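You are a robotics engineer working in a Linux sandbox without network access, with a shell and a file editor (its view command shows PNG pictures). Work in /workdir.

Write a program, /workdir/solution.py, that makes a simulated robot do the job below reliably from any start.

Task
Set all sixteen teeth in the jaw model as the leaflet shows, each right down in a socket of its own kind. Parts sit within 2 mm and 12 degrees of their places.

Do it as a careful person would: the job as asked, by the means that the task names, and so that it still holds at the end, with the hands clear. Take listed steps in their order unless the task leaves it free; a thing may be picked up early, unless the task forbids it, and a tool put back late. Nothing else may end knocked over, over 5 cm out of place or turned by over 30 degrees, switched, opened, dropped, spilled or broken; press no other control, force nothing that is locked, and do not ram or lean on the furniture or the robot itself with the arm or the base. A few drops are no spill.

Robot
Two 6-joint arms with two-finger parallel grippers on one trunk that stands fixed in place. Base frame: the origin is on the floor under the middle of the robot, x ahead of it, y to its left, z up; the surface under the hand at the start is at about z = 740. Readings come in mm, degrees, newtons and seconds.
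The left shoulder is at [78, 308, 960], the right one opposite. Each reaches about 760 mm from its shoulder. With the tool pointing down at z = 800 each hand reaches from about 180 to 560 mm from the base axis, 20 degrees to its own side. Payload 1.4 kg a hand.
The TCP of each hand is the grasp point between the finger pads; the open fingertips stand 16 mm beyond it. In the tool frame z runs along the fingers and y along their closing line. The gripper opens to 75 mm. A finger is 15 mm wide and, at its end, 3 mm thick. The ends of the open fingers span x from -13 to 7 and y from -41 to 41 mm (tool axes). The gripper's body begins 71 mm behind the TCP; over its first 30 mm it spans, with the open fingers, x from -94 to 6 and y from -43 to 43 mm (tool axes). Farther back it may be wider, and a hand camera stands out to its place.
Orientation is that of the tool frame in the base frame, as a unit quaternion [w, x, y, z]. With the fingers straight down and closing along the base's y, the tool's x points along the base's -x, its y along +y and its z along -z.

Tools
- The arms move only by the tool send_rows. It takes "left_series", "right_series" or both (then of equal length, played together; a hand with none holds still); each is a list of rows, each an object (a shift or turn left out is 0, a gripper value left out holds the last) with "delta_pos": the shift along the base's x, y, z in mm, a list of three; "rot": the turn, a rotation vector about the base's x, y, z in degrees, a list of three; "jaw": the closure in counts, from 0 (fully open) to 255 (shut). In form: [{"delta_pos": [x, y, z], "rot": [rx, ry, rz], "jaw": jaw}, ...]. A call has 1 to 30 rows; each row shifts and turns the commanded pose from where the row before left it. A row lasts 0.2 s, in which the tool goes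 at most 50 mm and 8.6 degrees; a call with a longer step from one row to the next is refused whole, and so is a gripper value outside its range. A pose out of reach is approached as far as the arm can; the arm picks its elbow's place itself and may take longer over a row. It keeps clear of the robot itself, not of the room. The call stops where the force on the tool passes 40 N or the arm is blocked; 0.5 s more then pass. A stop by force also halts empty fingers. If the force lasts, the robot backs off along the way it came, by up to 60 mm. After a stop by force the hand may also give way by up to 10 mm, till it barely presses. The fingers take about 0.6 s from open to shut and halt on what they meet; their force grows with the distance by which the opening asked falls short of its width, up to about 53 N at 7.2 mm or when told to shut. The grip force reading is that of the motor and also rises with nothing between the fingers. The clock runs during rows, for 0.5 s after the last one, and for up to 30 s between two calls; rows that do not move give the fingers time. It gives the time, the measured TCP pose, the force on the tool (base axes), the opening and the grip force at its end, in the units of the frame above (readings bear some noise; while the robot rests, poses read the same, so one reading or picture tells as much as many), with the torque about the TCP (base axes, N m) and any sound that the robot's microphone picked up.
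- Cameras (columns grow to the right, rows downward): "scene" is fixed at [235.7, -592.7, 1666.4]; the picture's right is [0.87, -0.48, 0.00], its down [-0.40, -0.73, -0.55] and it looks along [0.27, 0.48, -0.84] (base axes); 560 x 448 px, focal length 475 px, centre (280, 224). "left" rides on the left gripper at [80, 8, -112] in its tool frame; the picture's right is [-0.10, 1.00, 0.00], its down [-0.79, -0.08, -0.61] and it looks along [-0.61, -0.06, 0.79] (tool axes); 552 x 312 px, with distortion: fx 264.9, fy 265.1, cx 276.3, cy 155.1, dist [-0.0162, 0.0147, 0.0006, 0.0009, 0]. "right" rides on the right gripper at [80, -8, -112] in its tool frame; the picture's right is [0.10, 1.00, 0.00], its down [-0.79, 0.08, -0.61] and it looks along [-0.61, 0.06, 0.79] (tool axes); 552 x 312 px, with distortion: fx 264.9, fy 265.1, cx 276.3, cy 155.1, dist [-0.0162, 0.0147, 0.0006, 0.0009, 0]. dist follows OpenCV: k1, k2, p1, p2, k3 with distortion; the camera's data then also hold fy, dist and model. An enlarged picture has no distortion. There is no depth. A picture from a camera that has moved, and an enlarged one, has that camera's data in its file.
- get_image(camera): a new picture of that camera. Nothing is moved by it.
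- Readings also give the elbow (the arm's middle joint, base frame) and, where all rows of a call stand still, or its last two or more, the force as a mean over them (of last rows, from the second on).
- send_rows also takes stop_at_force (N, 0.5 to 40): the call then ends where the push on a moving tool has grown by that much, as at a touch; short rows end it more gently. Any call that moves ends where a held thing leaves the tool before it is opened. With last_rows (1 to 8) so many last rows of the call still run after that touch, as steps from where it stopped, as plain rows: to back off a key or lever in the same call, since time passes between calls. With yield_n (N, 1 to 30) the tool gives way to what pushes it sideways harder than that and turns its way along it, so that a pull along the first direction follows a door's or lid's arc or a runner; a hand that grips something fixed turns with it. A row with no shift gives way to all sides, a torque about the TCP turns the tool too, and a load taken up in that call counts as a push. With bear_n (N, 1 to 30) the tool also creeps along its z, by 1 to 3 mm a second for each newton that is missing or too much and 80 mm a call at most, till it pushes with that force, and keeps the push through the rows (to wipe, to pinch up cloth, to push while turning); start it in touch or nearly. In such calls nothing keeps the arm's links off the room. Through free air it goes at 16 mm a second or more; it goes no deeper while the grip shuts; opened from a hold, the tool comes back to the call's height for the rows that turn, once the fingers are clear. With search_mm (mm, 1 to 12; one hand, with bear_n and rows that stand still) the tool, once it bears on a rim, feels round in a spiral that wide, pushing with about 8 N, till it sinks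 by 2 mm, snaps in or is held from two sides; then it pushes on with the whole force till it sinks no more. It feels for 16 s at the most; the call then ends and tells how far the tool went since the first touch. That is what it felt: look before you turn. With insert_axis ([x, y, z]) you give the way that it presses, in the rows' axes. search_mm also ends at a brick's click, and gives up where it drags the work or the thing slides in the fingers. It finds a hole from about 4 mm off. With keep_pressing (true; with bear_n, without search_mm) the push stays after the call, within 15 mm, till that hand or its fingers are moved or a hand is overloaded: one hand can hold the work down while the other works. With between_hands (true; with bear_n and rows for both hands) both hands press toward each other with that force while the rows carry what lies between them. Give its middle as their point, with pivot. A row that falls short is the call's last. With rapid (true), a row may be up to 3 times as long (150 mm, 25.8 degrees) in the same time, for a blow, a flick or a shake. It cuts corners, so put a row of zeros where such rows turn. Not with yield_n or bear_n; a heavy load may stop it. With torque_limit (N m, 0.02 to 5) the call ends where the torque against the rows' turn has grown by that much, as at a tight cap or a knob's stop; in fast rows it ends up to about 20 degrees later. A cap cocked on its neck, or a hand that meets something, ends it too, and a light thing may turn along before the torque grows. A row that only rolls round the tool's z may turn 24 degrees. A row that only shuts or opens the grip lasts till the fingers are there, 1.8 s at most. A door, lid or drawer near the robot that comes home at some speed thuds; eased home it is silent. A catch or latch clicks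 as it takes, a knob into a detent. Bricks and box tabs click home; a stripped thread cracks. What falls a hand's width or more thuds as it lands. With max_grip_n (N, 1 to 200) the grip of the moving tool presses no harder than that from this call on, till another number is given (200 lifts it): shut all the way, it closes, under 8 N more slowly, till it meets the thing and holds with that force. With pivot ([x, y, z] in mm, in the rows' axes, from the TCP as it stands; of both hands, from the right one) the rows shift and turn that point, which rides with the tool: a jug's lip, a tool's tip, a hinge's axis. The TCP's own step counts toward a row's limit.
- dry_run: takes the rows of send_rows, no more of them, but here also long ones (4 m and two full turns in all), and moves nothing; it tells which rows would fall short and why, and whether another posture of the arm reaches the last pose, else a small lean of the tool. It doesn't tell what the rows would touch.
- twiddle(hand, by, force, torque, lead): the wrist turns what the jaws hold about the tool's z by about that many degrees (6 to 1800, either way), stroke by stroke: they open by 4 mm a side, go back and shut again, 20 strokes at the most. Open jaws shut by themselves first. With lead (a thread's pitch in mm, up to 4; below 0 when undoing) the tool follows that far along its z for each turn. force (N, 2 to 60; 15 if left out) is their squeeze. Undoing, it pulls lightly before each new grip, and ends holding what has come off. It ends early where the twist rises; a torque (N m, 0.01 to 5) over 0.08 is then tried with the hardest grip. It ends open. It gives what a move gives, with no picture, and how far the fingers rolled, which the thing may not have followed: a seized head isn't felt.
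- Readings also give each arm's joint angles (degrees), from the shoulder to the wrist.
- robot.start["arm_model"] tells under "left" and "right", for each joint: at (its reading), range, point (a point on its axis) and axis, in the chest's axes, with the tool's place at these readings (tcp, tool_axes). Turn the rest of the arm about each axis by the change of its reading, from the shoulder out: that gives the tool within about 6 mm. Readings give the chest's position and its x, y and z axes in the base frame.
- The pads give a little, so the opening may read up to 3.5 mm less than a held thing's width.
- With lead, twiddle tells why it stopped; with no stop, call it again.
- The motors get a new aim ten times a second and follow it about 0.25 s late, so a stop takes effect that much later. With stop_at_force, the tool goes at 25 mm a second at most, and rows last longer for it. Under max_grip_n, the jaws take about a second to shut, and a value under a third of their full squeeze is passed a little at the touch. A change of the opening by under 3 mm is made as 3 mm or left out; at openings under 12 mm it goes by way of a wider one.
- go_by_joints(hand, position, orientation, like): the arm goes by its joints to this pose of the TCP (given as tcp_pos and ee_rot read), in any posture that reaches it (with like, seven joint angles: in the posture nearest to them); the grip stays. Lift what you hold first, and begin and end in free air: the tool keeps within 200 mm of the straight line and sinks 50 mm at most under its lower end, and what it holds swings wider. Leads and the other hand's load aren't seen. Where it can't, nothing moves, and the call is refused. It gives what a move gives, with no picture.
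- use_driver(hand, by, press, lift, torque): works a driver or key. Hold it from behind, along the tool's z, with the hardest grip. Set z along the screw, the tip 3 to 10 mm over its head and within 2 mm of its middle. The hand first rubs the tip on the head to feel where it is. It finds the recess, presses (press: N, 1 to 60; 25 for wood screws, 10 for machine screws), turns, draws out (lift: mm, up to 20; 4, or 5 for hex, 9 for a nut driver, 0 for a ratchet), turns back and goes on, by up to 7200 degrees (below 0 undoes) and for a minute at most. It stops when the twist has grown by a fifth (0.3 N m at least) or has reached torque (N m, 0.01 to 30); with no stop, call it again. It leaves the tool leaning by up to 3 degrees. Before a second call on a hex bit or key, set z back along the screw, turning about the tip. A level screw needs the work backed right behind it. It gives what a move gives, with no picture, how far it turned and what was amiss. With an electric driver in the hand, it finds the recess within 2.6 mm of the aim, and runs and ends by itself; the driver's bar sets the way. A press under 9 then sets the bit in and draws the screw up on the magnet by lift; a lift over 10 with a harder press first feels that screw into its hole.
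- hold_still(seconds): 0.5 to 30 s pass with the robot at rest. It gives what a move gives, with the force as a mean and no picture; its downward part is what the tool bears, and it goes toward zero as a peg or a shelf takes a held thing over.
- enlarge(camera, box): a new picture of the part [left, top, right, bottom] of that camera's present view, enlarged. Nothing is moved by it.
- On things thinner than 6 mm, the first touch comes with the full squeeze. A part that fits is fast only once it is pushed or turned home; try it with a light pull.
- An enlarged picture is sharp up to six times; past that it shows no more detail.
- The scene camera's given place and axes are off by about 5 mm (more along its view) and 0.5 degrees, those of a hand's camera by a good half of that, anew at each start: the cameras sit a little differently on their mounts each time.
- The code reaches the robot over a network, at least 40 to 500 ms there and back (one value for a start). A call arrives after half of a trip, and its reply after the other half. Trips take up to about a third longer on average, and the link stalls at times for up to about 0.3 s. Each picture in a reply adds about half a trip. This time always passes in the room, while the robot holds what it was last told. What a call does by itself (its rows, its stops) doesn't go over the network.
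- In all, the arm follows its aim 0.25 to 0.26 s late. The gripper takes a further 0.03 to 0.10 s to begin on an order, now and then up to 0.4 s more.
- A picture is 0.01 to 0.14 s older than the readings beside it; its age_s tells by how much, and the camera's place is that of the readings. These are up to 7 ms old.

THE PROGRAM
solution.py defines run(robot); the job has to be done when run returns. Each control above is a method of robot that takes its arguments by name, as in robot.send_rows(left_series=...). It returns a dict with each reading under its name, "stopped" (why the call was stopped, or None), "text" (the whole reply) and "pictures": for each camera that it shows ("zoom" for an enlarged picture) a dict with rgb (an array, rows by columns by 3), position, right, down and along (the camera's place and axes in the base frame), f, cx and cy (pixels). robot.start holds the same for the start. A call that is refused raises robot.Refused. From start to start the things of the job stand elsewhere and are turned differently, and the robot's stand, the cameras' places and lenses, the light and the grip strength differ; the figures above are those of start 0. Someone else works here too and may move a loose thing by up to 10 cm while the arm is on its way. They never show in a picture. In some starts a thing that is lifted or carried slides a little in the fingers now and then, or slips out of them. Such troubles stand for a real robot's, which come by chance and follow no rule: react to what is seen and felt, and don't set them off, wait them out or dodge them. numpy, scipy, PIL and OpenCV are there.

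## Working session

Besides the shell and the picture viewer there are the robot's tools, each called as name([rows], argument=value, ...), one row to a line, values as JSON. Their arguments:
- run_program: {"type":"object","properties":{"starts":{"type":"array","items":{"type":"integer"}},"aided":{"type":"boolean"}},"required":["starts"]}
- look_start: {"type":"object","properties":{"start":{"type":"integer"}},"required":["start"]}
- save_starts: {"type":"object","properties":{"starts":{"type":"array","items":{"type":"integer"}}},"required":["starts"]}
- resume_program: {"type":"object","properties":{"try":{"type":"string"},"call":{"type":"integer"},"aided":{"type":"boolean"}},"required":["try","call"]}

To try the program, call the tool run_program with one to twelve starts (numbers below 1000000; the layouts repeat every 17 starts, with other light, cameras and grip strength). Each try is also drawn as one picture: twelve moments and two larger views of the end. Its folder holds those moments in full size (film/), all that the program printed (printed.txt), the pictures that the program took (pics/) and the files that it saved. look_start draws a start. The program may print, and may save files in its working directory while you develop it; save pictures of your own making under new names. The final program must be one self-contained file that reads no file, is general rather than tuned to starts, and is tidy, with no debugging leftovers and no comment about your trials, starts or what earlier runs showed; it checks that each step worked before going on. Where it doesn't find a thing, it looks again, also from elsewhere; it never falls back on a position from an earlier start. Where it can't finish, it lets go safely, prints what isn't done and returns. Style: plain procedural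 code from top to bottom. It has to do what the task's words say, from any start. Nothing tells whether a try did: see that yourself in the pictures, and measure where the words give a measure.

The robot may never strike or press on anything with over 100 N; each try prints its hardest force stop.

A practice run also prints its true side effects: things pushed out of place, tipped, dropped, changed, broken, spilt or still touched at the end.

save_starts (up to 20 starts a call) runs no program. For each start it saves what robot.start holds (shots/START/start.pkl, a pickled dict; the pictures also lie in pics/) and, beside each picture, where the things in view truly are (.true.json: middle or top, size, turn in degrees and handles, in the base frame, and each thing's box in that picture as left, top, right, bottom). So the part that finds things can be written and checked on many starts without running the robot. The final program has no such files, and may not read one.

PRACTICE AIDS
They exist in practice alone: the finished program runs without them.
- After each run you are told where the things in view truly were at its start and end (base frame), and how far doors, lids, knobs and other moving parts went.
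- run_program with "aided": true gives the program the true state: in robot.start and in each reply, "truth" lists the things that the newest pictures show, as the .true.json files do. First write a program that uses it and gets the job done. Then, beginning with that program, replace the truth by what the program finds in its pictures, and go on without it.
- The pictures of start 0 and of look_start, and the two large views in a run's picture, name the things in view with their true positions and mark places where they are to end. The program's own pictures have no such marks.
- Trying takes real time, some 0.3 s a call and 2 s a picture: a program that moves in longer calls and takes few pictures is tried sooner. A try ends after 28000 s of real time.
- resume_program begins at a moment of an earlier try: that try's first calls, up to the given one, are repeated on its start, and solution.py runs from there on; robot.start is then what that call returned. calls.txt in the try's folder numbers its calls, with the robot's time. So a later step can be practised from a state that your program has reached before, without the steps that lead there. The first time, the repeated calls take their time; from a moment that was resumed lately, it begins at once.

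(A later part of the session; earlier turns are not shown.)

View /workdir/pics/m.png

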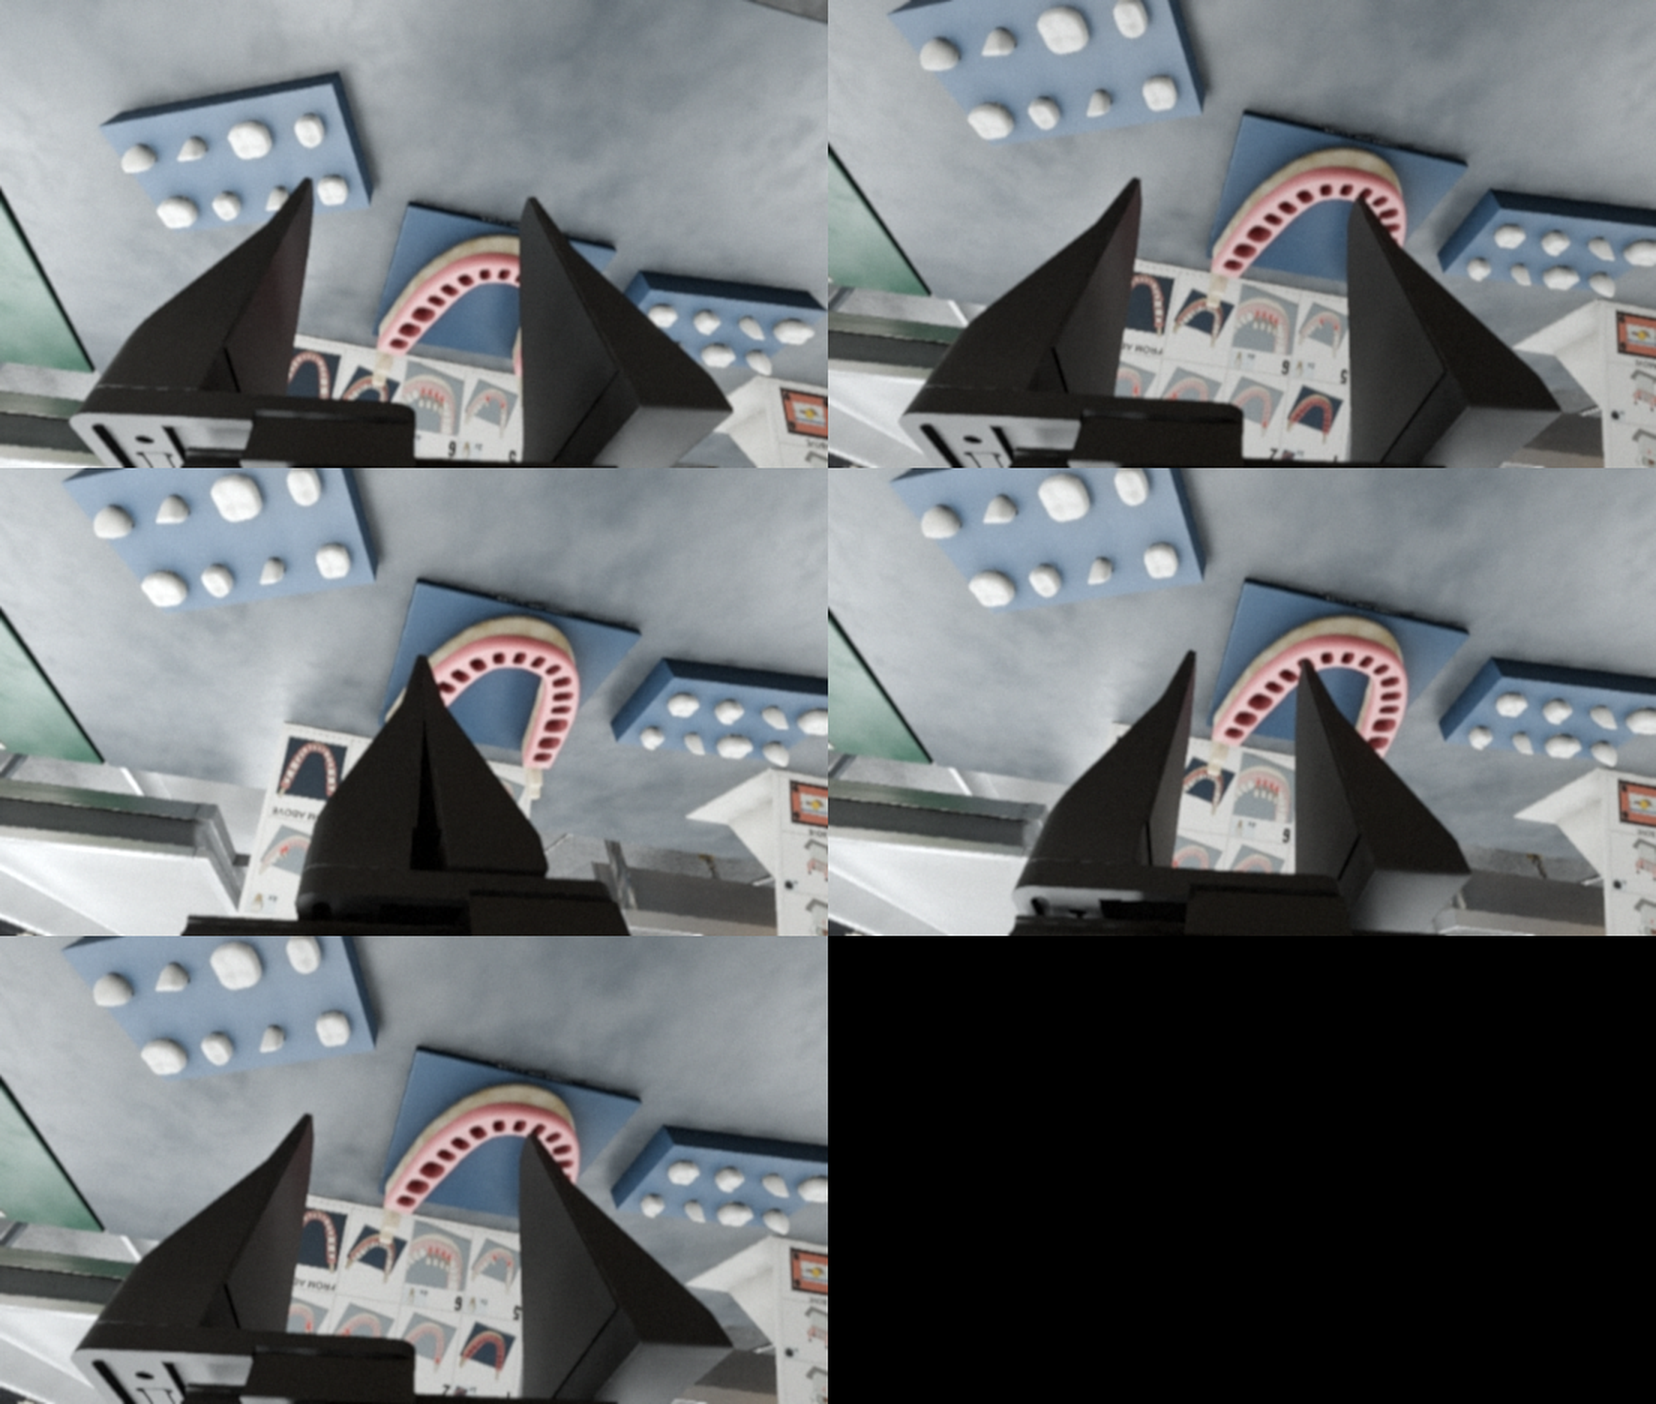

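```bash
mkdir -p /workdir/dev; cd /workdir/dev; cat > lib0.py <<'EOF'
import numpy as np, pickle, os, time, cv2
from scipy.spatial.transform import Rotation as Rot
DOWN=np.diag([-1.,1.,-1.])
def rotv(v): return Rot.from_rotvec(np.asarray(v,float),degrees=True).as_matrix()
def vrot(R): return Rot.from_matrix(R).as_rotvec(degrees=True)
def Rq(q): return Rot.from_quat([q[1],q[2],q[3],q[0]]).as_matrix()
def tool(yaw=0,pitch=0,roll=0):
    # pitch>0: fingers lean toward tool -x (away from camera), camera looks more level
    return rotv([0,0,yaw])@rotv([0,-pitch,0])@rotv([roll,0,0])@DOWN
def ik(hand,p,R):
    s=1 if hand=='left' else -1
    W=np.asarray(p,float)+R@[-44,0,-166.3]
    a=np.arctan2(W[1]-s*300,W[0]-60); e=np.array([np.cos(a),np.sin(a),0]); n=np.array([-e[1],e[0],0])
    t=R[:,2]; tr,tz=t@e,t[2]; h=np.hypot(tr,tz); d=np.array([tr,tz])/h
    r=np.hypot(W[1]-s*300,W[0]-60)-20-74*d[0]; z=W[2]-960-74*d[1]
    D=np.hypot(r,z); L1,L2=264,252.2
    c=(D*D-L1*L1-L2*L2)/(2*L1*L2)
    b=np.arccos(np.clip(c,-1,1))
    j2=np.degrees(np.arctan2(r,z)-np.arctan2(L2*np.sin(b),L1+L2*np.cos(b))); j3=np.degrees(b)+13.77
    j4=np.degrees(np.arctan2(d[0],d[1]))%360-j2-j3
    j5=90+s*np.degrees(np.arcsin(t@n))
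    ax5=-d[1]*e+d[0]*np.array([0,0,1.])
    j6=np.degrees(np.arctan2(ax5@R[:,1],-ax5@R[:,0]))
    return np.array([-s*np.degrees(a),j2,j3,j4,j5,-s*j6]),L1+L2-D
S={}
LOG=[]
def note(r):
    for h in ('left','right'):
        if h+'_tcp_pos' in r: S[h]=(np.array(r[h+'_tcp_pos']),Rq(r[h+'_ee_rot']))
    if 'time' in r: S['r']=r
    return r
def begin(robot):
    S['robot']=robot; note(robot.start)
    S['cmd']={h:S[h] for h in ('left','right')}
def rows_to(hand,p,R,step=35,turn=7,jaw=None):
    p0,R0=S['cmd'][hand]; d=np.asarray(p,float)-p0; w=vrot(R@R0.T)
    n=int(max(1,np.ceil(np.linalg.norm(d)/step),np.ceil(np.linalg.norm(w)/turn)))
    rows=[{'delta_pos':(d/n).tolist(),'rot':(w/n).tolist()} for i in range(n)]
    if jaw is not None: rows[0]['jaw']=jaw
    return rows
def goto(hand,p,R,step=35,turn=7,jaw=None,still=1,**kw):
    q,m=ik(hand,p,R)
    if m<2 or abs(q[3])>87 or abs(q[5])>116: print('WARN reach',np.round(p),q.round(),m)
    rows=rows_to(hand,p,R,step,turn,jaw)+[{} for i in range(still)]
    for i in range(0,len(rows),30):
        r=note(S['robot'].send_rows(**{hand+'_series':rows[i:i+30]},**kw))
        if r['stopped']: break
    S['cmd'][hand]=(np.asarray(p,float),R)
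    e=S[hand][0]-p; w=vrot(S[hand][1]@R.T)
    print('goto',hand,np.round(p,1),'err',e.round(1),w.round(1),'F',r[hand+'_wrist_force'],'gap',r[hand+'_finger_gap'],r[hand+'_grasp_force'],'q',r[hand+'_joint angles'],r['stopped'],r['time'])
    if r['stopped'] or np.linalg.norm(e)>10: S['cmd'][hand]=S[hand]; print(r['text'].split('\n')[0])
    return r
def grip(hand,gap,**kw):
    j=int(round(np.clip(255*(1-gap/75),0,255)))
    r=note(S['robot'].send_rows(**{hand+'_series':[{'jaw':j}]},**kw)); print('grip',gap,r[hand+'_finger_gap'],r[hand+'_grasp_force'],r[hand+'_tcp_pos'],r[hand+'_wrist_force'],r['stopped'])
    return r
def pic(cam,box=None,tag=''):
    r=S['robot'].get_image(camera=cam) if box is None else S['robot'].enlarge(camera=cam,box=[float(b) for b in box])
    p=dict(r['pictures'][cam if box is None else 'zoom']); p['cam']=cam; p['tag']=tag; p['box']=box; p['truth']=r.get('truth')
    p['state']={k:v for k,v in S['r'].items() if k not in('pictures','text','arm_model','truth')}
    LOG.append(p); return p
def dump():
    pickle.dump(LOG,open('log.pkl','wb'))
def proj(p,X):
    Y=(np.asarray(X,float)-p['position'])@np.array([p['right'],p['down'],p['along']]).T
    return Y[...,:2]/Y[...,2:]*p['f']+[p['cx'],p['cy']]
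def back(p,uv,z):
    uv=np.asarray(uv,float); d=((uv[...,:1]-p['cx'])/p['f'])*p['right']+((uv[...,1:]-p['cy'])/p['f'])*p['down']+p['along']
    return p['position']+d*((z-p['position'][2])/d[...,2:])
EOF
python3 - <<'EOF'
import sys; sys.path.insert(0,'/workdir/dev')
from lib0 import *
import json
for s in (0,1,3):
    d=pickle.load(open(f'/workdir/shots/{s}/start.pkl','rb'))
    for h in ('left','right'):
        print(ik(h,d[h+'_tcp_pos'],Rq(d[h+'_ee_rot']))[0].round(1),d[h+'_joint angles'])
print(ik('right',[329.1, -187.3, 1024.2],rotv([ 9.99,-9.3,-1.03])@DOWN),[16.2, 2.9, 0.0, 91.4, 73.9, 83.1, 17.9])
print(ik('right',[328.3, -188.2, 1024.8],rotv([ 0.35,0,39.52])@DOWN),[24.7, 14.4, 0.0, 78.1, 87.5, 89.7, -14.9])
p=json.load(open('/workdir/runs/003_start0/pics/008_zoom.json')); p={k:np.array(v) for k,v in p.items()}
for uv in [(286,81),(251,100),(211,123),(179,142),(155,160),(137,183),(128,206),(128,230),(138,252),(158,272),(187,285),(222,290),(256,290),(299,288),(350,283),(397,276)]:
    print(back(p,uv,785).round())
for uv in [(43,157),(216,445),(479,325)]: print(back(p,uv,752).round())
p=json.load(open('/workdir/runs/003_start0/pics/001_zoom.json')); p={k:np.array(v) for k,v in p.items()}
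for uv in [(186,189),(332,444),(468,399)]: print(back(p,uv,740).round())
EOF
```

```text
[-24.5   5.5 101.2  73.   90.6 -24.5] [-24.6, 5.5, 0.0, 101.2, 73.0, 90.7, -24.5]
[23.3  3.1 93.2 83.7 89.8 23.6] [23.3, 3.1, 0.0, 93.2, 83.8, 89.8, 23.5]
[-29.2   4.6 101.7  73.3  90.5 -29.1] [-29.2, 4.6, 0.0, 101.7, 73.3, 90.6, -29.1]
[-36.8   3.9  92.4  83.2  90.6 -36.7] [-36.9, 3.8, 0.0, 92.5, 83.2, 90.6, -36.8]
[-19.6   5.9 100.8  73.5  90.5 -19.6] [-19.6, 5.8, 0.0, 100.9, 73.4, 90.6, -19.6]
[-47.4   3.2  96.4  80.1  90.4 -47.3] [-47.4, 3.1, 0.0, 96.5, 80.0, 90.4, -47.3]
(array([16.17527893,  2.90130063, 91.38023512, 73.88427824, 83.15115623,
       17.920839  ]), np.float64(113.86667219774637)) [16.2, 2.9, 0.0, 91.4, 73.9, 83.1, 17.9]
(array([ 24.65174625,  14.38357796,  78.0762958 ,  87.5108687 ,
        89.65814676, -14.86828647]), np.float64(79.12518655425373)) [24.7, 14.4, 0.0, 78.1, 87.5, 89.7, -14.9]
[689.  28. 785.]
[655.  24. 785.]
[616.  19. 785.]
[585.  15. 785.]
[561.   9. 785.]
[539.  -4. 785.]
[523. -19. 785.]
[512. -38. 785.]
[509. -59. 785.]
[514. -81. 785.]
[ 527. -101.  785.]
[ 546. -117.  785.]
[ 568. -129.  785.]
[ 595. -142.  785.]
[ 630. -156.  785.]
[ 662. -168.  785.]
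[497.  77. 752.]
[ 490. -208.  752.]
[ 707. -216.  752.]
[813.  65. 740.]
[ 738. -362.  740.]
[ 924. -395.  740.]
```

```bash
cd /workdir/dev; cat > e1.py <<'EOF'
def run(robot):
    begin(robot); h='right'
    full=[0,0,552,312]
    try:
        pic('scene'); pic(h); pic(h,full)
        for yaw,pitch,p in [(0,0,(420,-358,900)),(16,0,(420,-358,850)),(-74,0,(420,-358,880)),(-74,-20,(420,-358,850)),(-74,20,(420,-358,880))]:
            goto(h,p,tool(yaw,pitch)); pic(h); pic(h,[138,40,414,196])
        goto(h,(420,-250,950),tool(0,0),jaw=0)
        for yaw,pitch,p in [(0,0,(480,-100,930)),(0,15,(540,-80,900)),(20,25,(590,-120,880)),(70,0,(520,-100,900)),(-50,0,(500,-100,900))]:
            goto(h,p,tool(yaw,pitch)); pic(h); pic(h,full); pic(h,[138,40,414,196])
        goto(h,(520,-160,960),tool(0,45)); pic(h); pic(h,[138,40,414,196])
        goto(h,(620,-160,930),tool(-10,45)); pic(h); pic(h,[138,0,414,156])
        pic('scene'); pic('scene',[200,100,450,300])
    finally: dump()
EOF
cat lib0.py e1.py > ../solution.py
```

```text
(no output)
```

run_program(starts=[0], aided=true)

```text
start 0: the program ran to its end; ended at 46 s after 47 calls; force stops 0; side effects: none; picture: runs/005_start0/film.png
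truly, at the start (base frame, mm): incisor tooth middle [396.0, -395.0, 776.0], turned -74.0 degrees; incisor tooth middle [567.0, 264.0, 776.0], turned -91.0 degrees; incisor tooth middle [632.0, 204.0, 776.0], turned -91.0 degrees; incisor tooth middle [443.0, -321.0, 776.0], turned -74.0 degrees; canine tooth middle [635.0, 320.0, 778.0], turned -91.0 degrees; canine tooth middle [413.0, -451.0, 778.0], turned -74.0 degrees; premolar tooth middle [566.0, 206.0, 774.0], turned -91.0 degrees; premolar tooth middle [363.0, -284.0, 774.0], turned -74.0 degrees; premolar tooth middle [460.0, -376.0, 774.0], turned -74.0 degrees; premolar tooth middle [630.0, 146.0, 774.0], turned -91.0 degrees; molar tooth middle [569.0, 322.0, 773.0], turned -91.0 degrees; molar tooth middle [476.0, -432.0, 773.0], turned -74.0 degrees; molar tooth middle [380.0, -339.0, 773.0], turned -74.0 degrees; molar tooth middle [633.0, 262.0, 773.0], turned -91.0 degrees; wisdom tooth middle [427.0, -265.0, 772.0], turned -74.0 degrees; wisdom tooth middle [564.0, 148.0, 772.0], turned -91.0 degrees
truly, at the end (base frame, mm): incisor tooth middle [396.0, -395.0, 776.0], turned -74.0 degrees; incisor tooth middle [567.0, 264.0, 776.0], turned -91.0 degrees; incisor tooth middle [443.0, -321.0, 776.0], turned -74.0 degrees; canine tooth middle [635.0, 320.0, 778.0], turned -91.0 degrees; canine tooth middle [413.0, -451.0, 778.0], turned -74.0 degrees; premolar tooth middle [566.0, 206.0, 774.0], turned -91.0 degrees; premolar tooth middle [363.0, -284.0, 774.0], turned -74.0 degrees; premolar tooth middle [460.0, -376.0, 774.0], turned -74.0 degrees; molar tooth middle [569.0, 322.0, 773.0], turned -91.0 degrees; molar tooth middle [476.0, -432.0, 773.0], turned -74.0 degrees; molar tooth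 middle [380.0, -339.0, 773.0], turned -74.0 degrees; molar tooth middle [633.0, 262.0, 773.0], turned -91.0 degrees; wisdom tooth middle [427.0, -265.0, 772.0], turned -74.0 degrees; jaw model middle [606.0, -76.0, 785.0], turned -97.0 degrees; leaflet middle [860.0, -174.0, 873.0], turned -99.0 degrees; yellow filler cap middle [431.0, 612.0, 748.0], turned -7.0 degrees
goto right [ 420 -358  900] err [-3.   2.   2.3] [-0.3  0.1 -0.1] F [-6.3, 1.0, -0.8] gap 75.0 0.1 q [-7.8, 31.2, 0.0, 82.5, 66.4, 90.4, -7.7] None 4.2
goto right [ 420 -358  850] err [ 0.1 -0.2  2. ] [-0.1 -0.  -0.3] F [0.8, -0.6, -0.9] gap 75.0 0.1 q [-6.5, 34.1, 0.0, 89.7, 56.2, 90.1, -22.2] None 7.0
goto right [ 420 -358  880] err [ 0.2  0.4 -1. ] [0.1 0.1 0.3] F [4.5, -1.8, 0.3] gap 75.0 0.1 q [-15.0, 28.2, 0.0, 92.5, 59.3, 90.0, 58.7] None 11.7
goto right [ 420 -358  850] err [0.2 0.4 0.1] [-0.3 -0.1 -0.2] F [-0.7, 0.4, 0.0] gap 75.0 0.1 q [-21.4, 41.8, 0.0, 83.4, 66.9, 74.5, 51.1] None 14.4
goto right [ 420 -358  880] err [ 0.5 -0.3 -1.9] [ 0.4  0.2 -0. ] F [0.6, -0.6, 0.6] gap 75.0 0.1 q [-7.2, 20.4, 0.0, 103.0, 48.8, 107.9, 65.7] None 17.8
goto right [ 420 -250  950] err [ 1.1 -0.1  2.4] [-0.1 -0.2 -0.1] F [-1.7, 0.0, -0.9] gap 75.0 0.2 q [7.1, 30.8, 0.0, 71.6, 77.4, 90.2, 7.2] None 22.0
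WARN reach [ 480 -100  930] [ 23.  67.  14. 100.  90.  23.] -12.67745289099173
goto right [ 480 -100  930] err [-18.5 -41.    8.8] [ 0.3 -0.5  0.2] F [-6.1, -3.1, -1.8] gap 75.0 0.1 q [19.7, 50.5, 0.0, 41.4, 87.5, 89.9, 19.4] None 23.7
time: 23.7
WARN reach [540 -80 900] [25. 69. 14. 83. 96. 24.] -7.192760316202566
goto right [540 -80 900] err [-22.4 -17.2   9.3] [ 0.4  4.2 -0.1] F [-0.9, -0.6, 1.2] gap 75.0 0.1 q [23.3, 67.0, 0.0, 15.7, 87.2, 93.9, 23.1] None 27.0
time: 27.0
goto right [ 590 -120  880] err [-0.9 -2.2 -1.1] [-0.2 -0.2 -0.5] F [1.2, 0.4, 0.0] gap 75.0 0.1 q [18.6, 58.3, 0.0, 41.8, 54.9, 89.9, -0.9] None 30.5
WARN reach [ 520 -100  900] [ 27.  71.  14.  96.  90. -43.] -27.41200708061899
goto right [ 520 -100  900] err [ 40.1 -16.9 -11.6] [ 11.3 -12.  -31.2] F [1.0, -1.1, -0.5] gap 75.0 0.0 q [20.9, 67.6, 0.0, 19.9, 76.4, 88.2, -17.3] None 33.8
time: 33.8
WARN reach [ 500 -100  900] [20. 61. 32. 88. 90. 70.] 6.324401291110632
goto right [ 500 -100  900] err [ 52.6 -14.3 -12.9] [ -4.5 -15.3  78.3] F [-0.3, -2.0, -0.6] gap 75.0 0.1 q [21.1, 69.5, 0.0, 16.1, 79.5, 89.6, -7.6] None 36.8
time: 36.8
goto right [ 520 -160  960] err [ 1.2  0.7 -2.6] [0.1 0.3 0. ] F [1.0, 0.5, 0.1] gap 75.0 0.0 q [20.5, 18.4, 0.0, 96.8, 22.0, 104.3, 14.9] None 40.7
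goto right [ 620 -160  930] err [-1.4  1.5  1.5] [ 0.3 -0.1  0.3] F [5.3, 1.3, 1.1] gap 75.0 0.1 q [18.2, 42.2, 0.0, 66.2, 30.0, 109.1, 20.7] None 43.4
```

```bash
cd /workdir; cat > dev/view.py <<'EOF'
import pickle,sys,numpy as np
from PIL import Image, ImageDraw
def load(run): return pickle.load(open(run+'/log.pkl','rb'))
def sheet(ims,out,cols=3,scale=1,labels=None):
    w=max(i.shape[1] for i in ims);h=max(i.shape[0] for i in ims)
    rows=(len(ims)+cols-1)//cols
    W=Image.new('RGB',(w*cols,h*rows)); D=ImageDraw.Draw(W)
    for j,im in enumerate(ims):
        W.paste(Image.fromarray(np.ascontiguousarray(im).astype(np.uint8)),((j%cols)*w,(j//cols)*h))
        if labels: D.text(((j%cols)*w+3,(j//cols)*h+3),str(labels[j]),fill=(255,255,0))
    if scale!=1: W=W.resize((int(W.width*scale),int(W.height*scale)),Image.LANCZOS)
    W.save(out)
if __name__=='__main__':
    L=load(sys.argv[1]); idx=eval(sys.argv[2]) if len(sys.argv)>2 else range(len(L))
    idx=[i for i in idx if i<len(L)]
    sheet([L[i]['rgb'] for i in idx],'/workdir/pics/m.png',int(sys.argv[3]) if len(sys.argv)>3 else 3,float(sys.argv[4]) if len(sys.argv)>4 else 1,[f"{i} {L[i].get('tag','')}" for i in idx])
EOF
python3 - <<'EOF'
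import sys; sys.path.insert(0,'/workdir/dev')
from view import *
L=load('runs/005_start0')
seen=set()
for i,p in enumerate(L):
    print(i,p['cam'],p['box'],p['rgb'].shape,p['f'],p['cx'],p['cy'],p['position'],p.get('age_s'))
    for t in p['truth'] or []:
        if 'tooth' not in t['name'] and t['name'] not in seen: print('    ',t); seen.add(t['name'])
EOF
python3 dev/view.py runs/005_start0 "range(1,13)"
```

```text
0 scene None (448, 560, 3) 475.0 280.0 224.0 [ 235.7 -592.7 1666.4] 0.066
1 right None (312, 552, 3) 264.9 276.3 155.1 [ 196.8 -194.1 1128.6] 0.028
2 right [0, 0, 552, 312] (315, 552, 3) 264.8 276.9 156.4 [ 196.8 -194.1 1128.6] 0.017
3 right None (312, 552, 3) 264.9 276.3 155.1 [ 336.9 -363.  1014.8] 0.047
4 right [138, 40, 414, 196] (315, 552, 3) 527.2 276.9 231.5 [ 336.9 -363.  1014.8] 0.048
5 right None (312, 552, 3) 264.9 276.3 155.1 [ 344.9 -386.2  964.3] 0.039
6 right [138, 40, 414, 196] (315, 552, 3) 527.2 276.9 231.5 [ 344.8 -386.3  964.4] 0.047
7 right None (312, 552, 3) 264.9 276.3 155.1 [ 390.8 -282.5  991.2] 0.023
8 right [138, 40, 414, 196] (315, 552, 3) 527.2 276.9 231.5 [ 390.8 -282.5  991.2] 0.031
9 right None (312, 552, 3) 264.9 276.3 155.1 [ 402.7 -323.1  983. ] 0.048
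10 right [138, 40, 414, 196] (315, 552, 3) 527.2 276.9 231.5 [ 402.7 -323.1  983. ] 0.046
11 right None (312, 552, 3) 264.9 276.3 155.1 [ 382.5 -251.3  957.5] 0.038
12 right [138, 40, 414, 196] (315, 552, 3) 527.2 276.9 231.5 [ 382.5 -251.3  957.5] 0.03
13 right None (312, 552, 3) 264.9 276.3 155.1 [ 380.5 -149.2 1050.3] 0.037
14 right [0, 0, 552, 312] (315, 552, 3) 264.8 276.9 156.4 [ 380.5 -149.2 1050.3] 0.025
15 right [138, 40, 414, 196] (315, 552, 3) 527.2 276.9 231.5 [ 380.5 -149.2 1050.3] 0.04
16 right None (312, 552, 3) 264.9 276.3 155.1 [ 417.3 -104.3 1005.6] 0.04
17 right [0, 0, 552, 312] (315, 552, 3) 264.8 276.9 156.4 [ 417.4 -104.6 1005.8] 0.042
18 right [138, 40, 414, 196] (315, 552, 3) 527.2 276.9 231.5 [ 417.4 -104.6 1005.8] 0.02
19 right None (312, 552, 3) 264.9 276.3 155.1 [ 477.8 -168.8  946.8] 0.018
20 right [0, 0, 552, 312] (315, 552, 3) 264.8 276.9 156.4 [ 477.8 -168.8  946.8] 0.033
21 right [138, 40, 414, 196] (315, 552, 3) 527.2 276.9 231.5 [ 477.8 -168.8  946.8] 0.034
22 right None (312, 552, 3) 264.9 276.3 155.1 [ 477.  -185.6  974.1] 0.048
23 right [0, 0, 552, 312] (315, 552, 3) 264.8 276.9 156.4 [ 477.  -185.6  974.1] 0.036
24 right [138, 40, 414, 196] (315, 552, 3) 527.2 276.9 231.5 [ 477.  -185.6  974.1] 0.025
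25 right None (312, 552, 3) 264.9 276.3 155.1 [ 461.4 -169.4  975.5] 0.017
26 right [0, 0, 552, 312] (315, 552, 3) 264.8 276.9 156.4 [ 461.4 -169.4  975.5] 0.045
27 right [138, 40, 414, 196] (315, 552, 3) 527.2 276.9 231.5 [ 461.4 -169.4  975.5] 0.047
28 right None (312, 552, 3) 264.9 276.3 155.1 [ 384.9 -166.5  980.7] 0.039
29 right [138, 40, 414, 196] (315, 552, 3) 527.2 276.9 231.5 [ 384.9 -166.5  980.7] 0.03
30 right None (312, 552, 3) 264.9 276.3 155.1 [ 483.2 -142.9  953.3] 0.034
31 right [138, 0, 414, 156] (315, 552, 3) 527.0 277.0 311.4 [ 483.2 -143.   953.5] 0.019
32 scene None (448, 560, 3) 475.0 280.0 224.0 [ 235.7 -592.7 1666.4] 0.116
     {'name': 'jaw model', 'centre': [606.0, -76.0, 785.0], 'size': [260.0, 264.0, 89.0], 'yaw': -97.0, 'tilt': 0, 'foot_top_z': [740.0, 829.0]}
     {'name': 'leaflet', 'centre': [860.0, -174.0, 873.0], 'size': [420.0, 193.0, 265.0], 'yaw': -99.0, 'tilt': 0, 'foot_top_z': [740.0, 1005.0]}
     {'name': 'yellow filler cap', 'centre': [431.0, 612.0, 748.0], 'size': [27.0, 27.0, 16.0], 'yaw': -7.0, 'tilt': 0, 'foot_top_z': [740.0, 756.0]}
33 scene [200, 100, 450, 300] (448, 560, 3) 1064.0 179.2 277.8 [ 235.7 -592.7 1666.4] 0.068
```

View /workdir/pics/m.png

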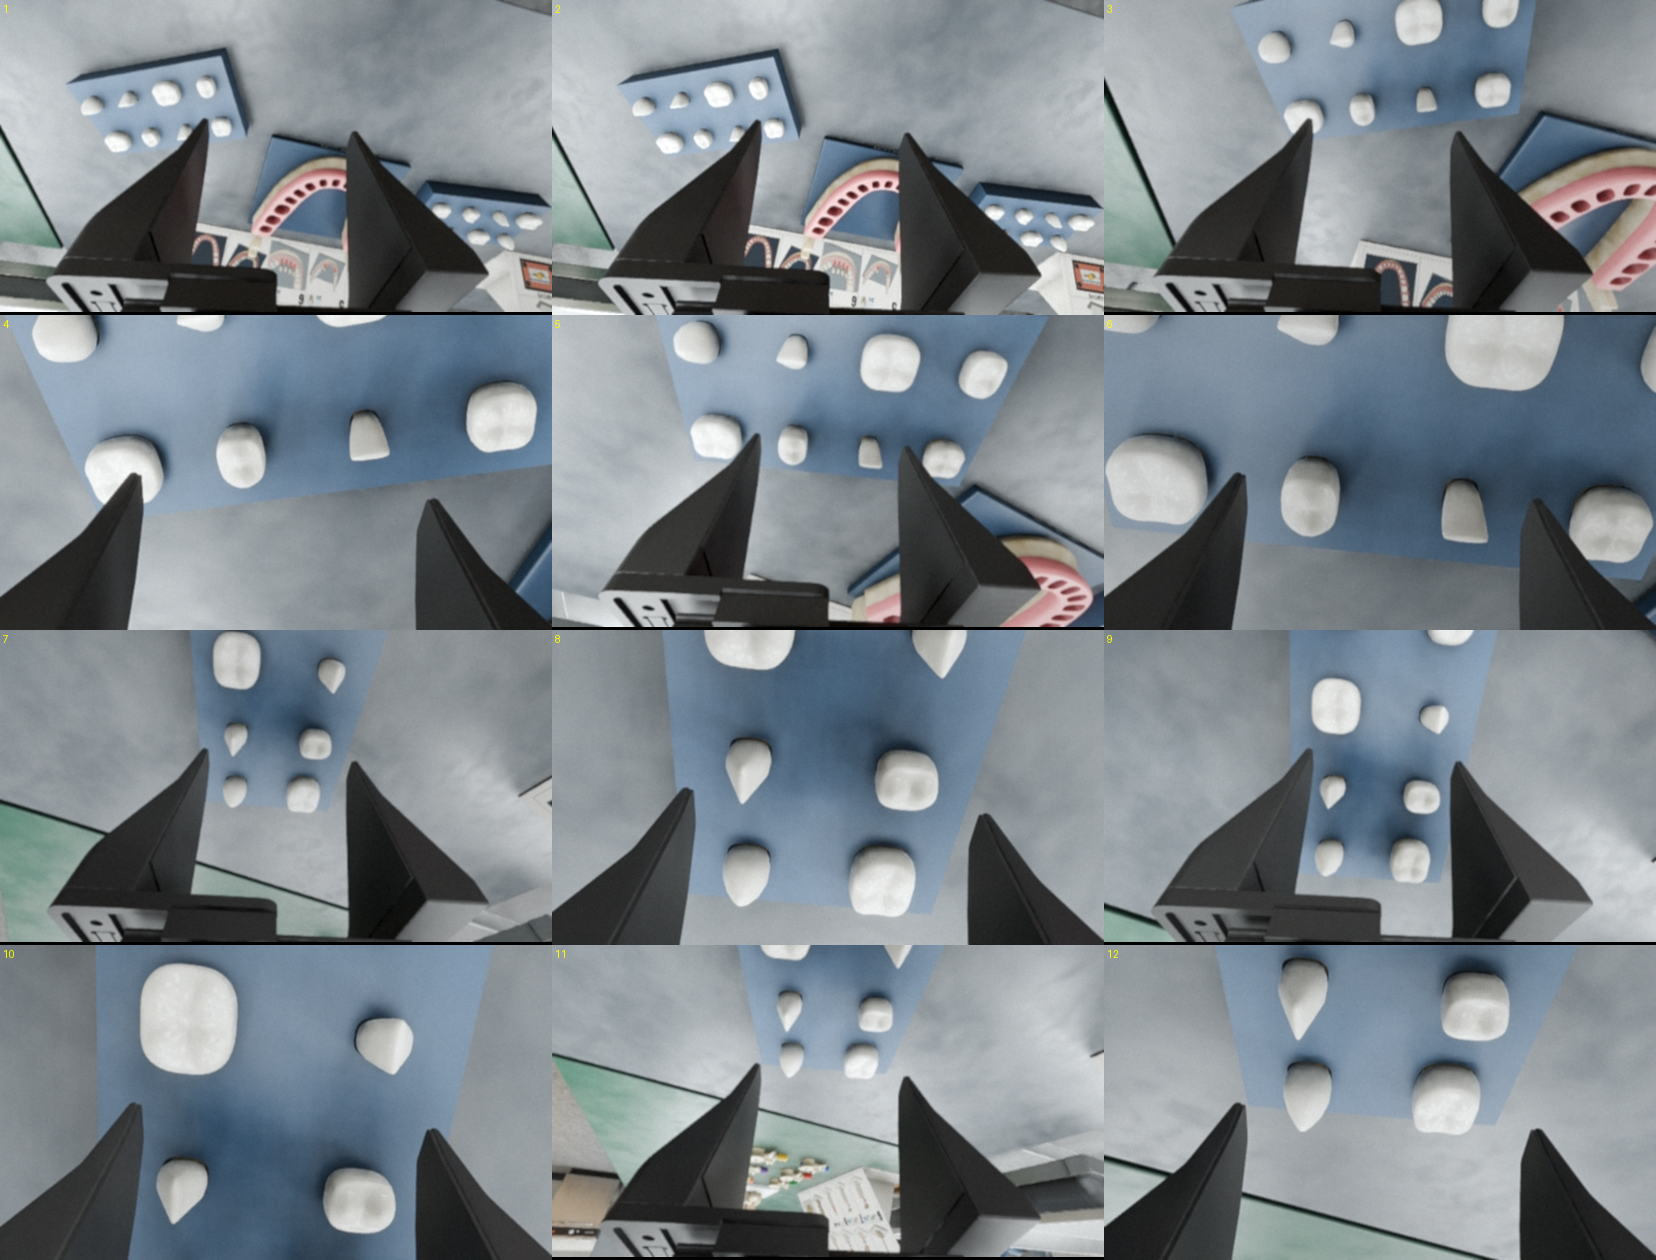

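```bash
cd /workdir; python3 dev/view.py runs/005_start0 "[14,15,17,18,20,21,23,24,28,29,30,31]"; cp pics/m.png pics/m2.png;  python3 dev/view.py runs/005_start0 "[32,33]" 2 1.5
```

```text
(no output)
```

View /workdir/pics/m2.png

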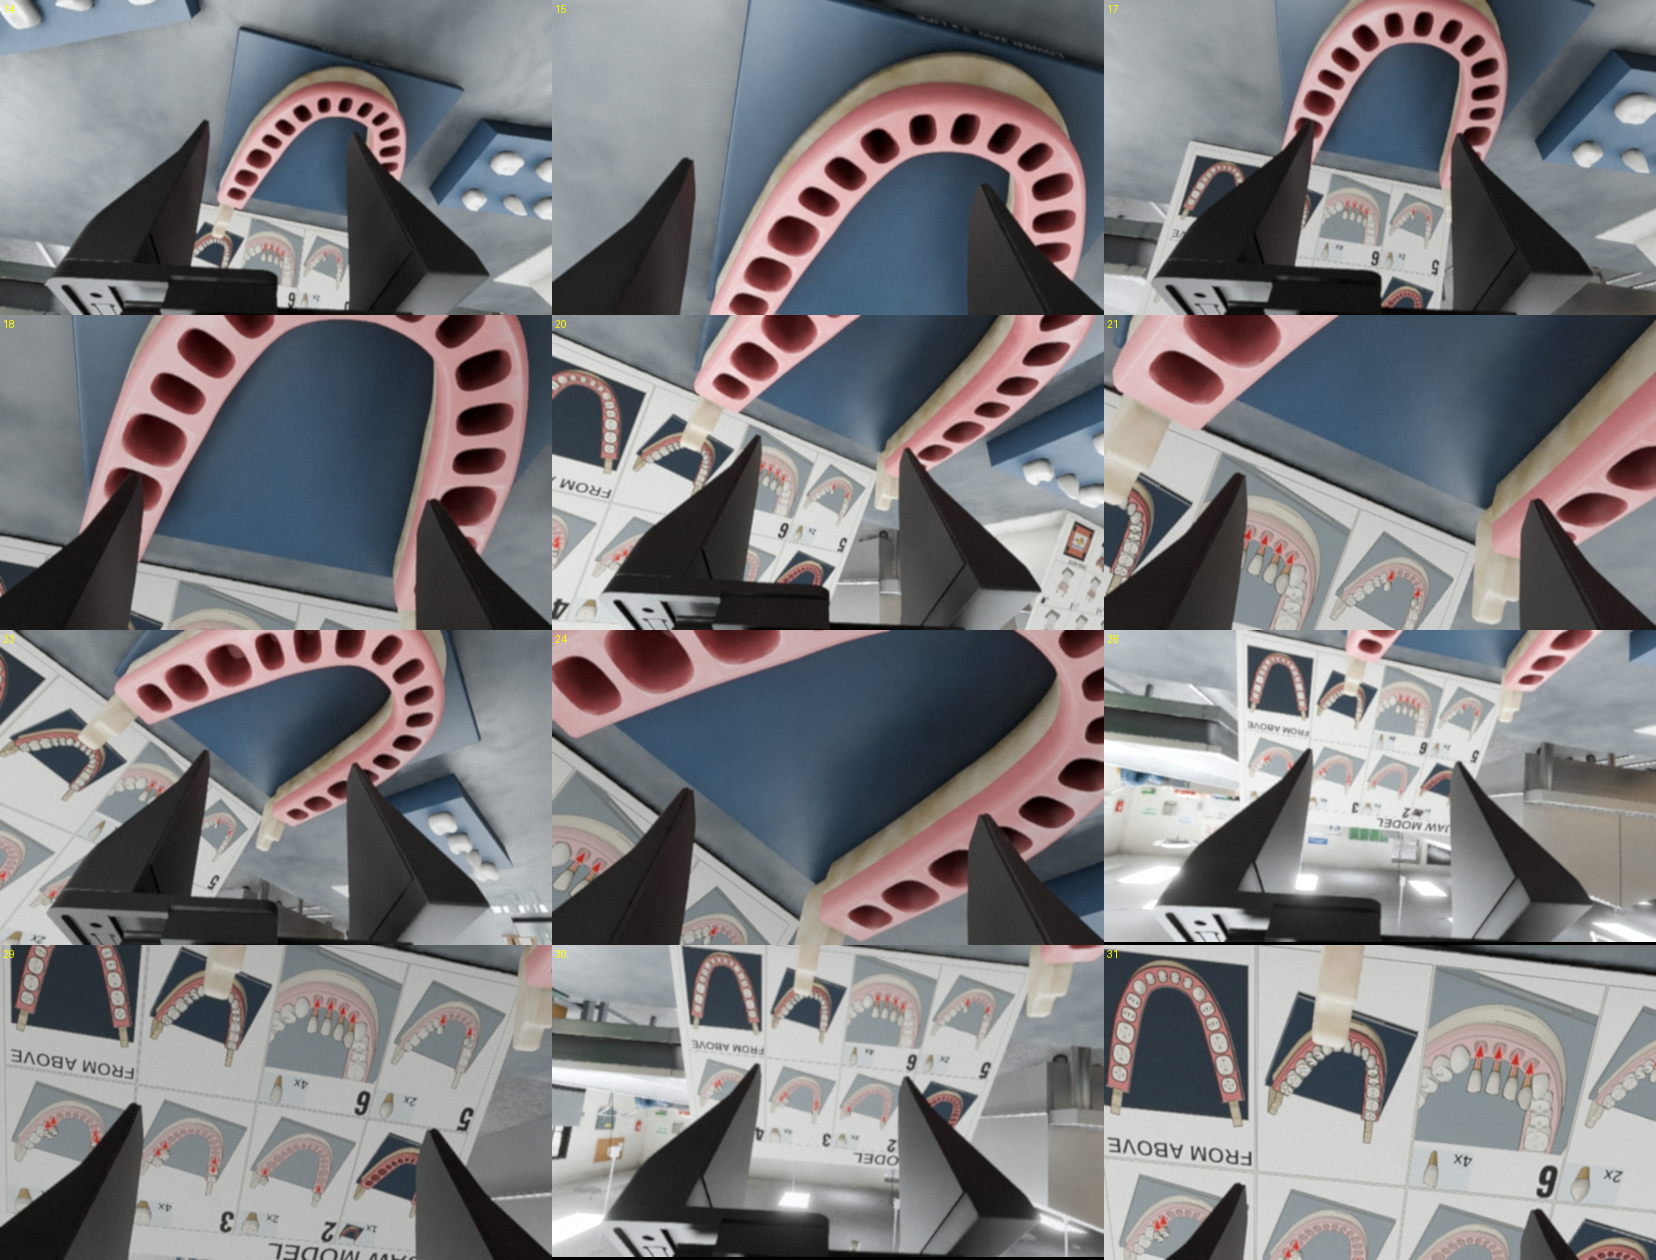

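View /workdir/pics/m.png

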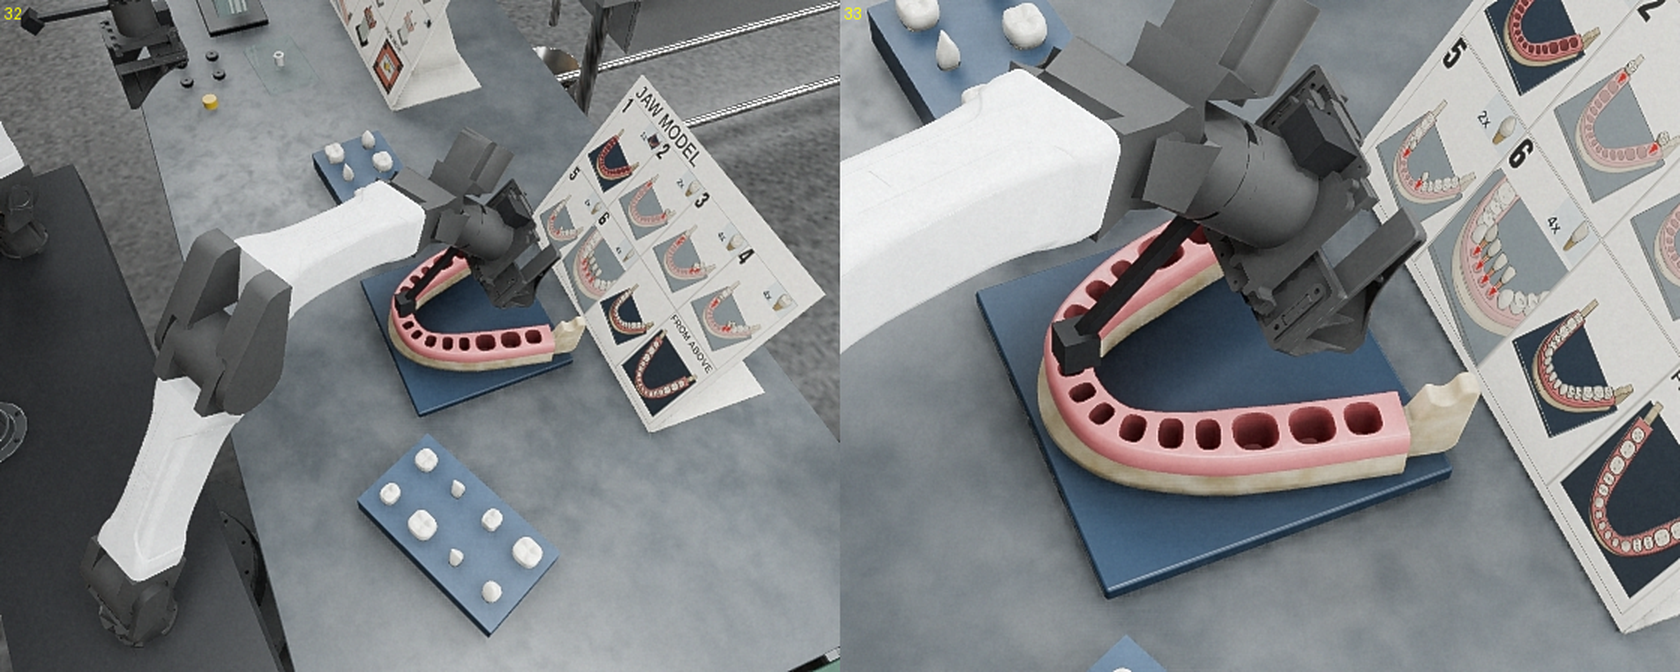

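```bash
cd /workdir; cat > dev/rect.py <<'EOF'
import sys; sys.path.insert(0,'/workdir/dev')
from lib0 import *
from view import *
def topview(p,c,half,z,res=0.5,yaw=0):
    n=int(2*half/res); g=(np.arange(n)-n/2+.5)*res
    V,U=np.meshgrid(g,g)  # rows: -x, cols: -y
    a=np.radians(yaw); X=-U; Y=-V
    P=np.stack([c[0]+np.cos(a)*X-np.sin(a)*Y,c[1]+np.sin(a)*X+np.cos(a)*Y,np.full_like(U,z)],-1)
    uv=proj(p,P).astype(np.float32)-0.5
    return cv2.remap(p['rgb'],uv[...,0],uv[...,1],cv2.INTER_CUBIC)
if __name__=='__main__':
    import json
    L=load('runs/005_start0')
    p={k:np.array(v) for k,v in json.load(open('/workdir/runs/003_start0/pics/008_zoom.json')).items()}; p['rgb']=np.array(Image.open('/workdir/runs/003_start0/pics/008_zoom.png').convert('RGB'))
    print({k:v for k,v in p.items() if k!='rgb'})
    sheet([topview(p,(606,-76),190,752,0.5),topview(L[33],(606,-76),190,790,0.5)],'pics/m.png',2)
EOF
python3 dev/rect.py
```

```text
{'position': array([ 235.7, -592.7, 1666.4]), 'right': array([ 0.8748, -0.4844,  0.    ]), 'down': array([-0.4048, -0.731 , -0.5493]), 'along': array([ 0.2661,  0.4806, -0.8356]), 'f': array(1467.6), 'cx': array(164.1), 'cy': array(275.), 'age_s': array(0.091)}
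```

View /workdir/pics/m.png

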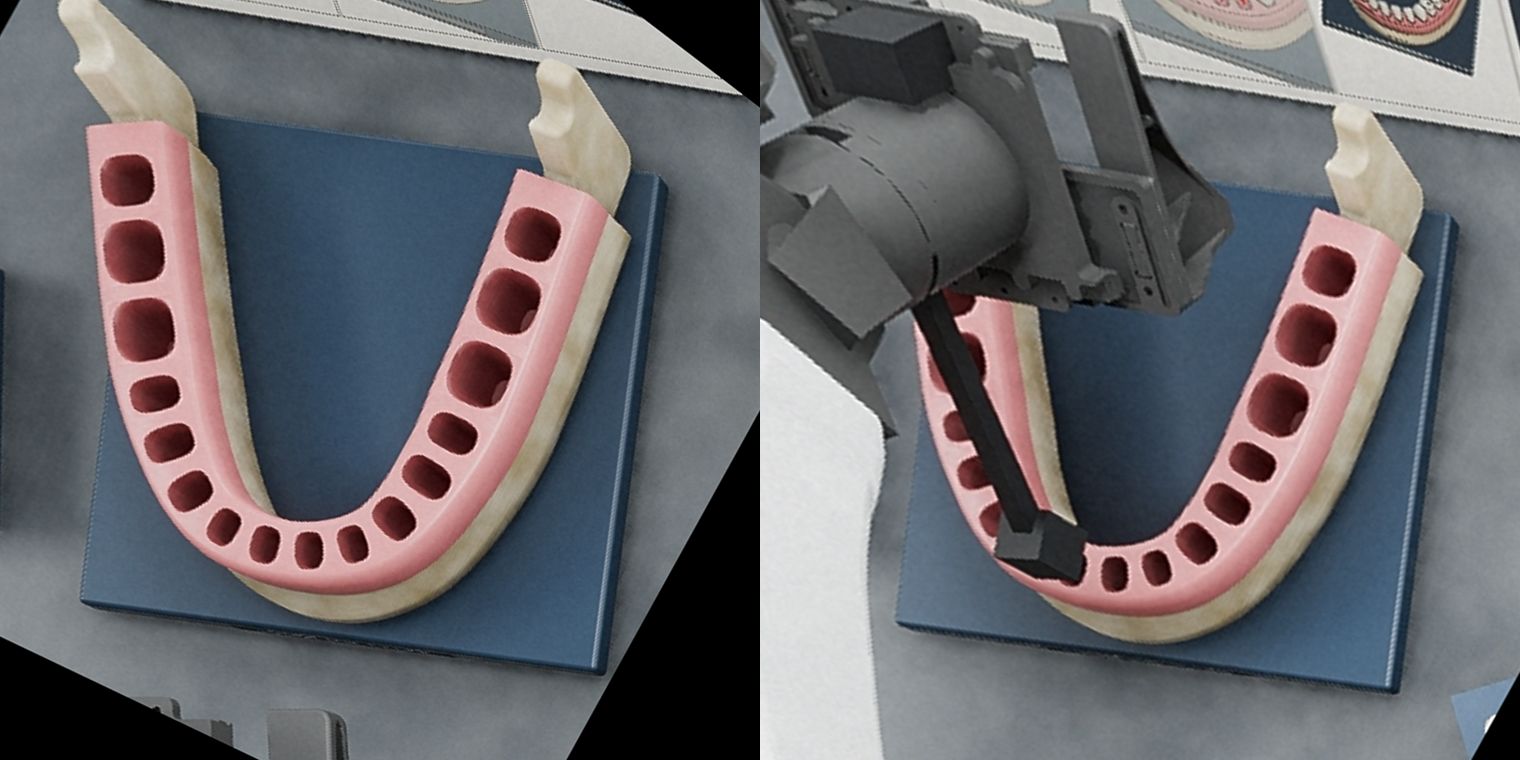

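```bash
cd /workdir; cat > dev/fitjaw.py <<'EOF'
import sys; sys.path.insert(0,'/workdir/dev')
from lib0 import *
from view import *
import json
from scipy.optimize import least_squares
from scipy import ndimage as ndi
L=load('runs/005_start0')
z={k:np.array(v) for k,v in json.load(open('/workdir/runs/003_start0/pics/008_zoom.json')).items()}; z['rgb']=np.array(Image.open('/workdir/runs/003_start0/pics/008_zoom.png').convert('RGB'))
def holes(p):
    im=cv2.GaussianBlur(p['rgb'].astype(np.float32),(0,0),0.8); r,g,b=im.transpose(2,0,1)
    red=(r-np.maximum(g,b)>12)&(r>1.2*g)
    dark=red&(g<85)
    n,lab,st,cen=cv2.connectedComponentsWithStats(dark.astype(np.uint8))
    out=[]
    for i in range(1,n):
        if st[i,4]<25: continue
        m=(lab==i); ring=ndi.binary_dilation(m,iterations=4)&~ndi.binary_dilation(m,iterations=2)
        if (red&(g>100))[ring].mean()>0.8 and st[i,0]>0 and st[i,1]>0: out.append((cen[i]+.5,st[i,4]))
    return out
ZG=797
H=holes(z); P=np.array([back(z,h[0],ZG)[:2] for h in H]); c=np.array([640,-76]); 
P=P[np.argsort(np.arctan2(P[:,1]-c[1],-(P[:,0]-c[0])))]
print(P.round(1))
M=(P+P[::-1])/2; d=(P[::-1]-P)[:8].sum(0); yaw=np.degrees(np.arctan2(d[1],d[0]))-90; print(yaw)
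o=M[7]; Q=(P-o)@rotv([0,0,yaw])[:2,:2]; print(o,Q.round(1))
for i in (14,15,17,18,20,21,23,24,26,27,33):
    H=holes(L[i]); print(i,len(H))
    Q=(np.array([back(L[i],h[0],ZG)[:2] for h in H])-o)@rotv([0,0,yaw])[:2,:2]
    print(Q[np.argsort(Q[:,1])].round().astype(int).tolist())
EOF
python3 dev/fitjaw.py
```

```text
[[ 656.7 -174.5]
 [ 624.9 -163.2]
 [ 590.3 -149.4]
 [ 562.2 -136.2]
 [ 541.5 -124. ]
 [ 521.9 -108.5]
 [ 509.8  -88.8]
 [ 506.7  -67.9]
 [ 509.5  -47. ]
 [ 518.   -27.5]
 [ 534.8  -11.7]
 [ 557.8   -1.7]
 [ 581.1    5.1]
 [ 611.5    9.8]
 [ 648.6   14.7]
 [ 682.5   18.1]]
-7.603068140066952
[508.08788095 -57.44522331] [[162.8 -96.4]
 [129.8 -89.3]
 [ 93.7 -80.2]
 [ 64.1 -70.9]
 [ 41.9 -61.5]
 [ 20.5 -48.8]
 [  5.8 -30.8]
 [  0.  -10.5]
 [ -0.   10.5]
 [  5.8  30.9]
 [ 20.5  48.9]
 [ 41.9  61.8]
 [ 64.1  71.7]
 [ 93.6  80.3]
 [129.8  90.1]
 [162.9  98. ]]
14 7
[[17, -47], [2, -28], [-3, -6], [-3, 17], [4, 38], [20, 57], [42, 70]]
15 9
[[60, -72], [38, -61], [17, -47], [3, -27], [-3, -6], [-3, 17], [4, 38], [20, 57], [42, 70]]
17 7
[[-2, -33], [-8, -11], [-7, 12], [-1, 33], [15, 53], [37, 66], [61, 76]]
18 2
[[38, 67], [61, 76]]
20 2
[[61, 81], [92, 90]]
21 1
[[96, 87]]
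23 6
[[86, -85], [56, -75], [-5, -31], [-11, -8], [-11, 15], [127, 98]]
24 4
[[272, -27], [-6, 14], [1, 35], [127, 98]]
26 5
[[85, -85], [-11, -9], [-11, 14], [-4, 37], [35, 69]]
27 3
[[0, 34], [35, 69], [127, 97]]
33 5
[[64, -71], [42, -62], [21, -49], [6, -31], [0, -10]]
```

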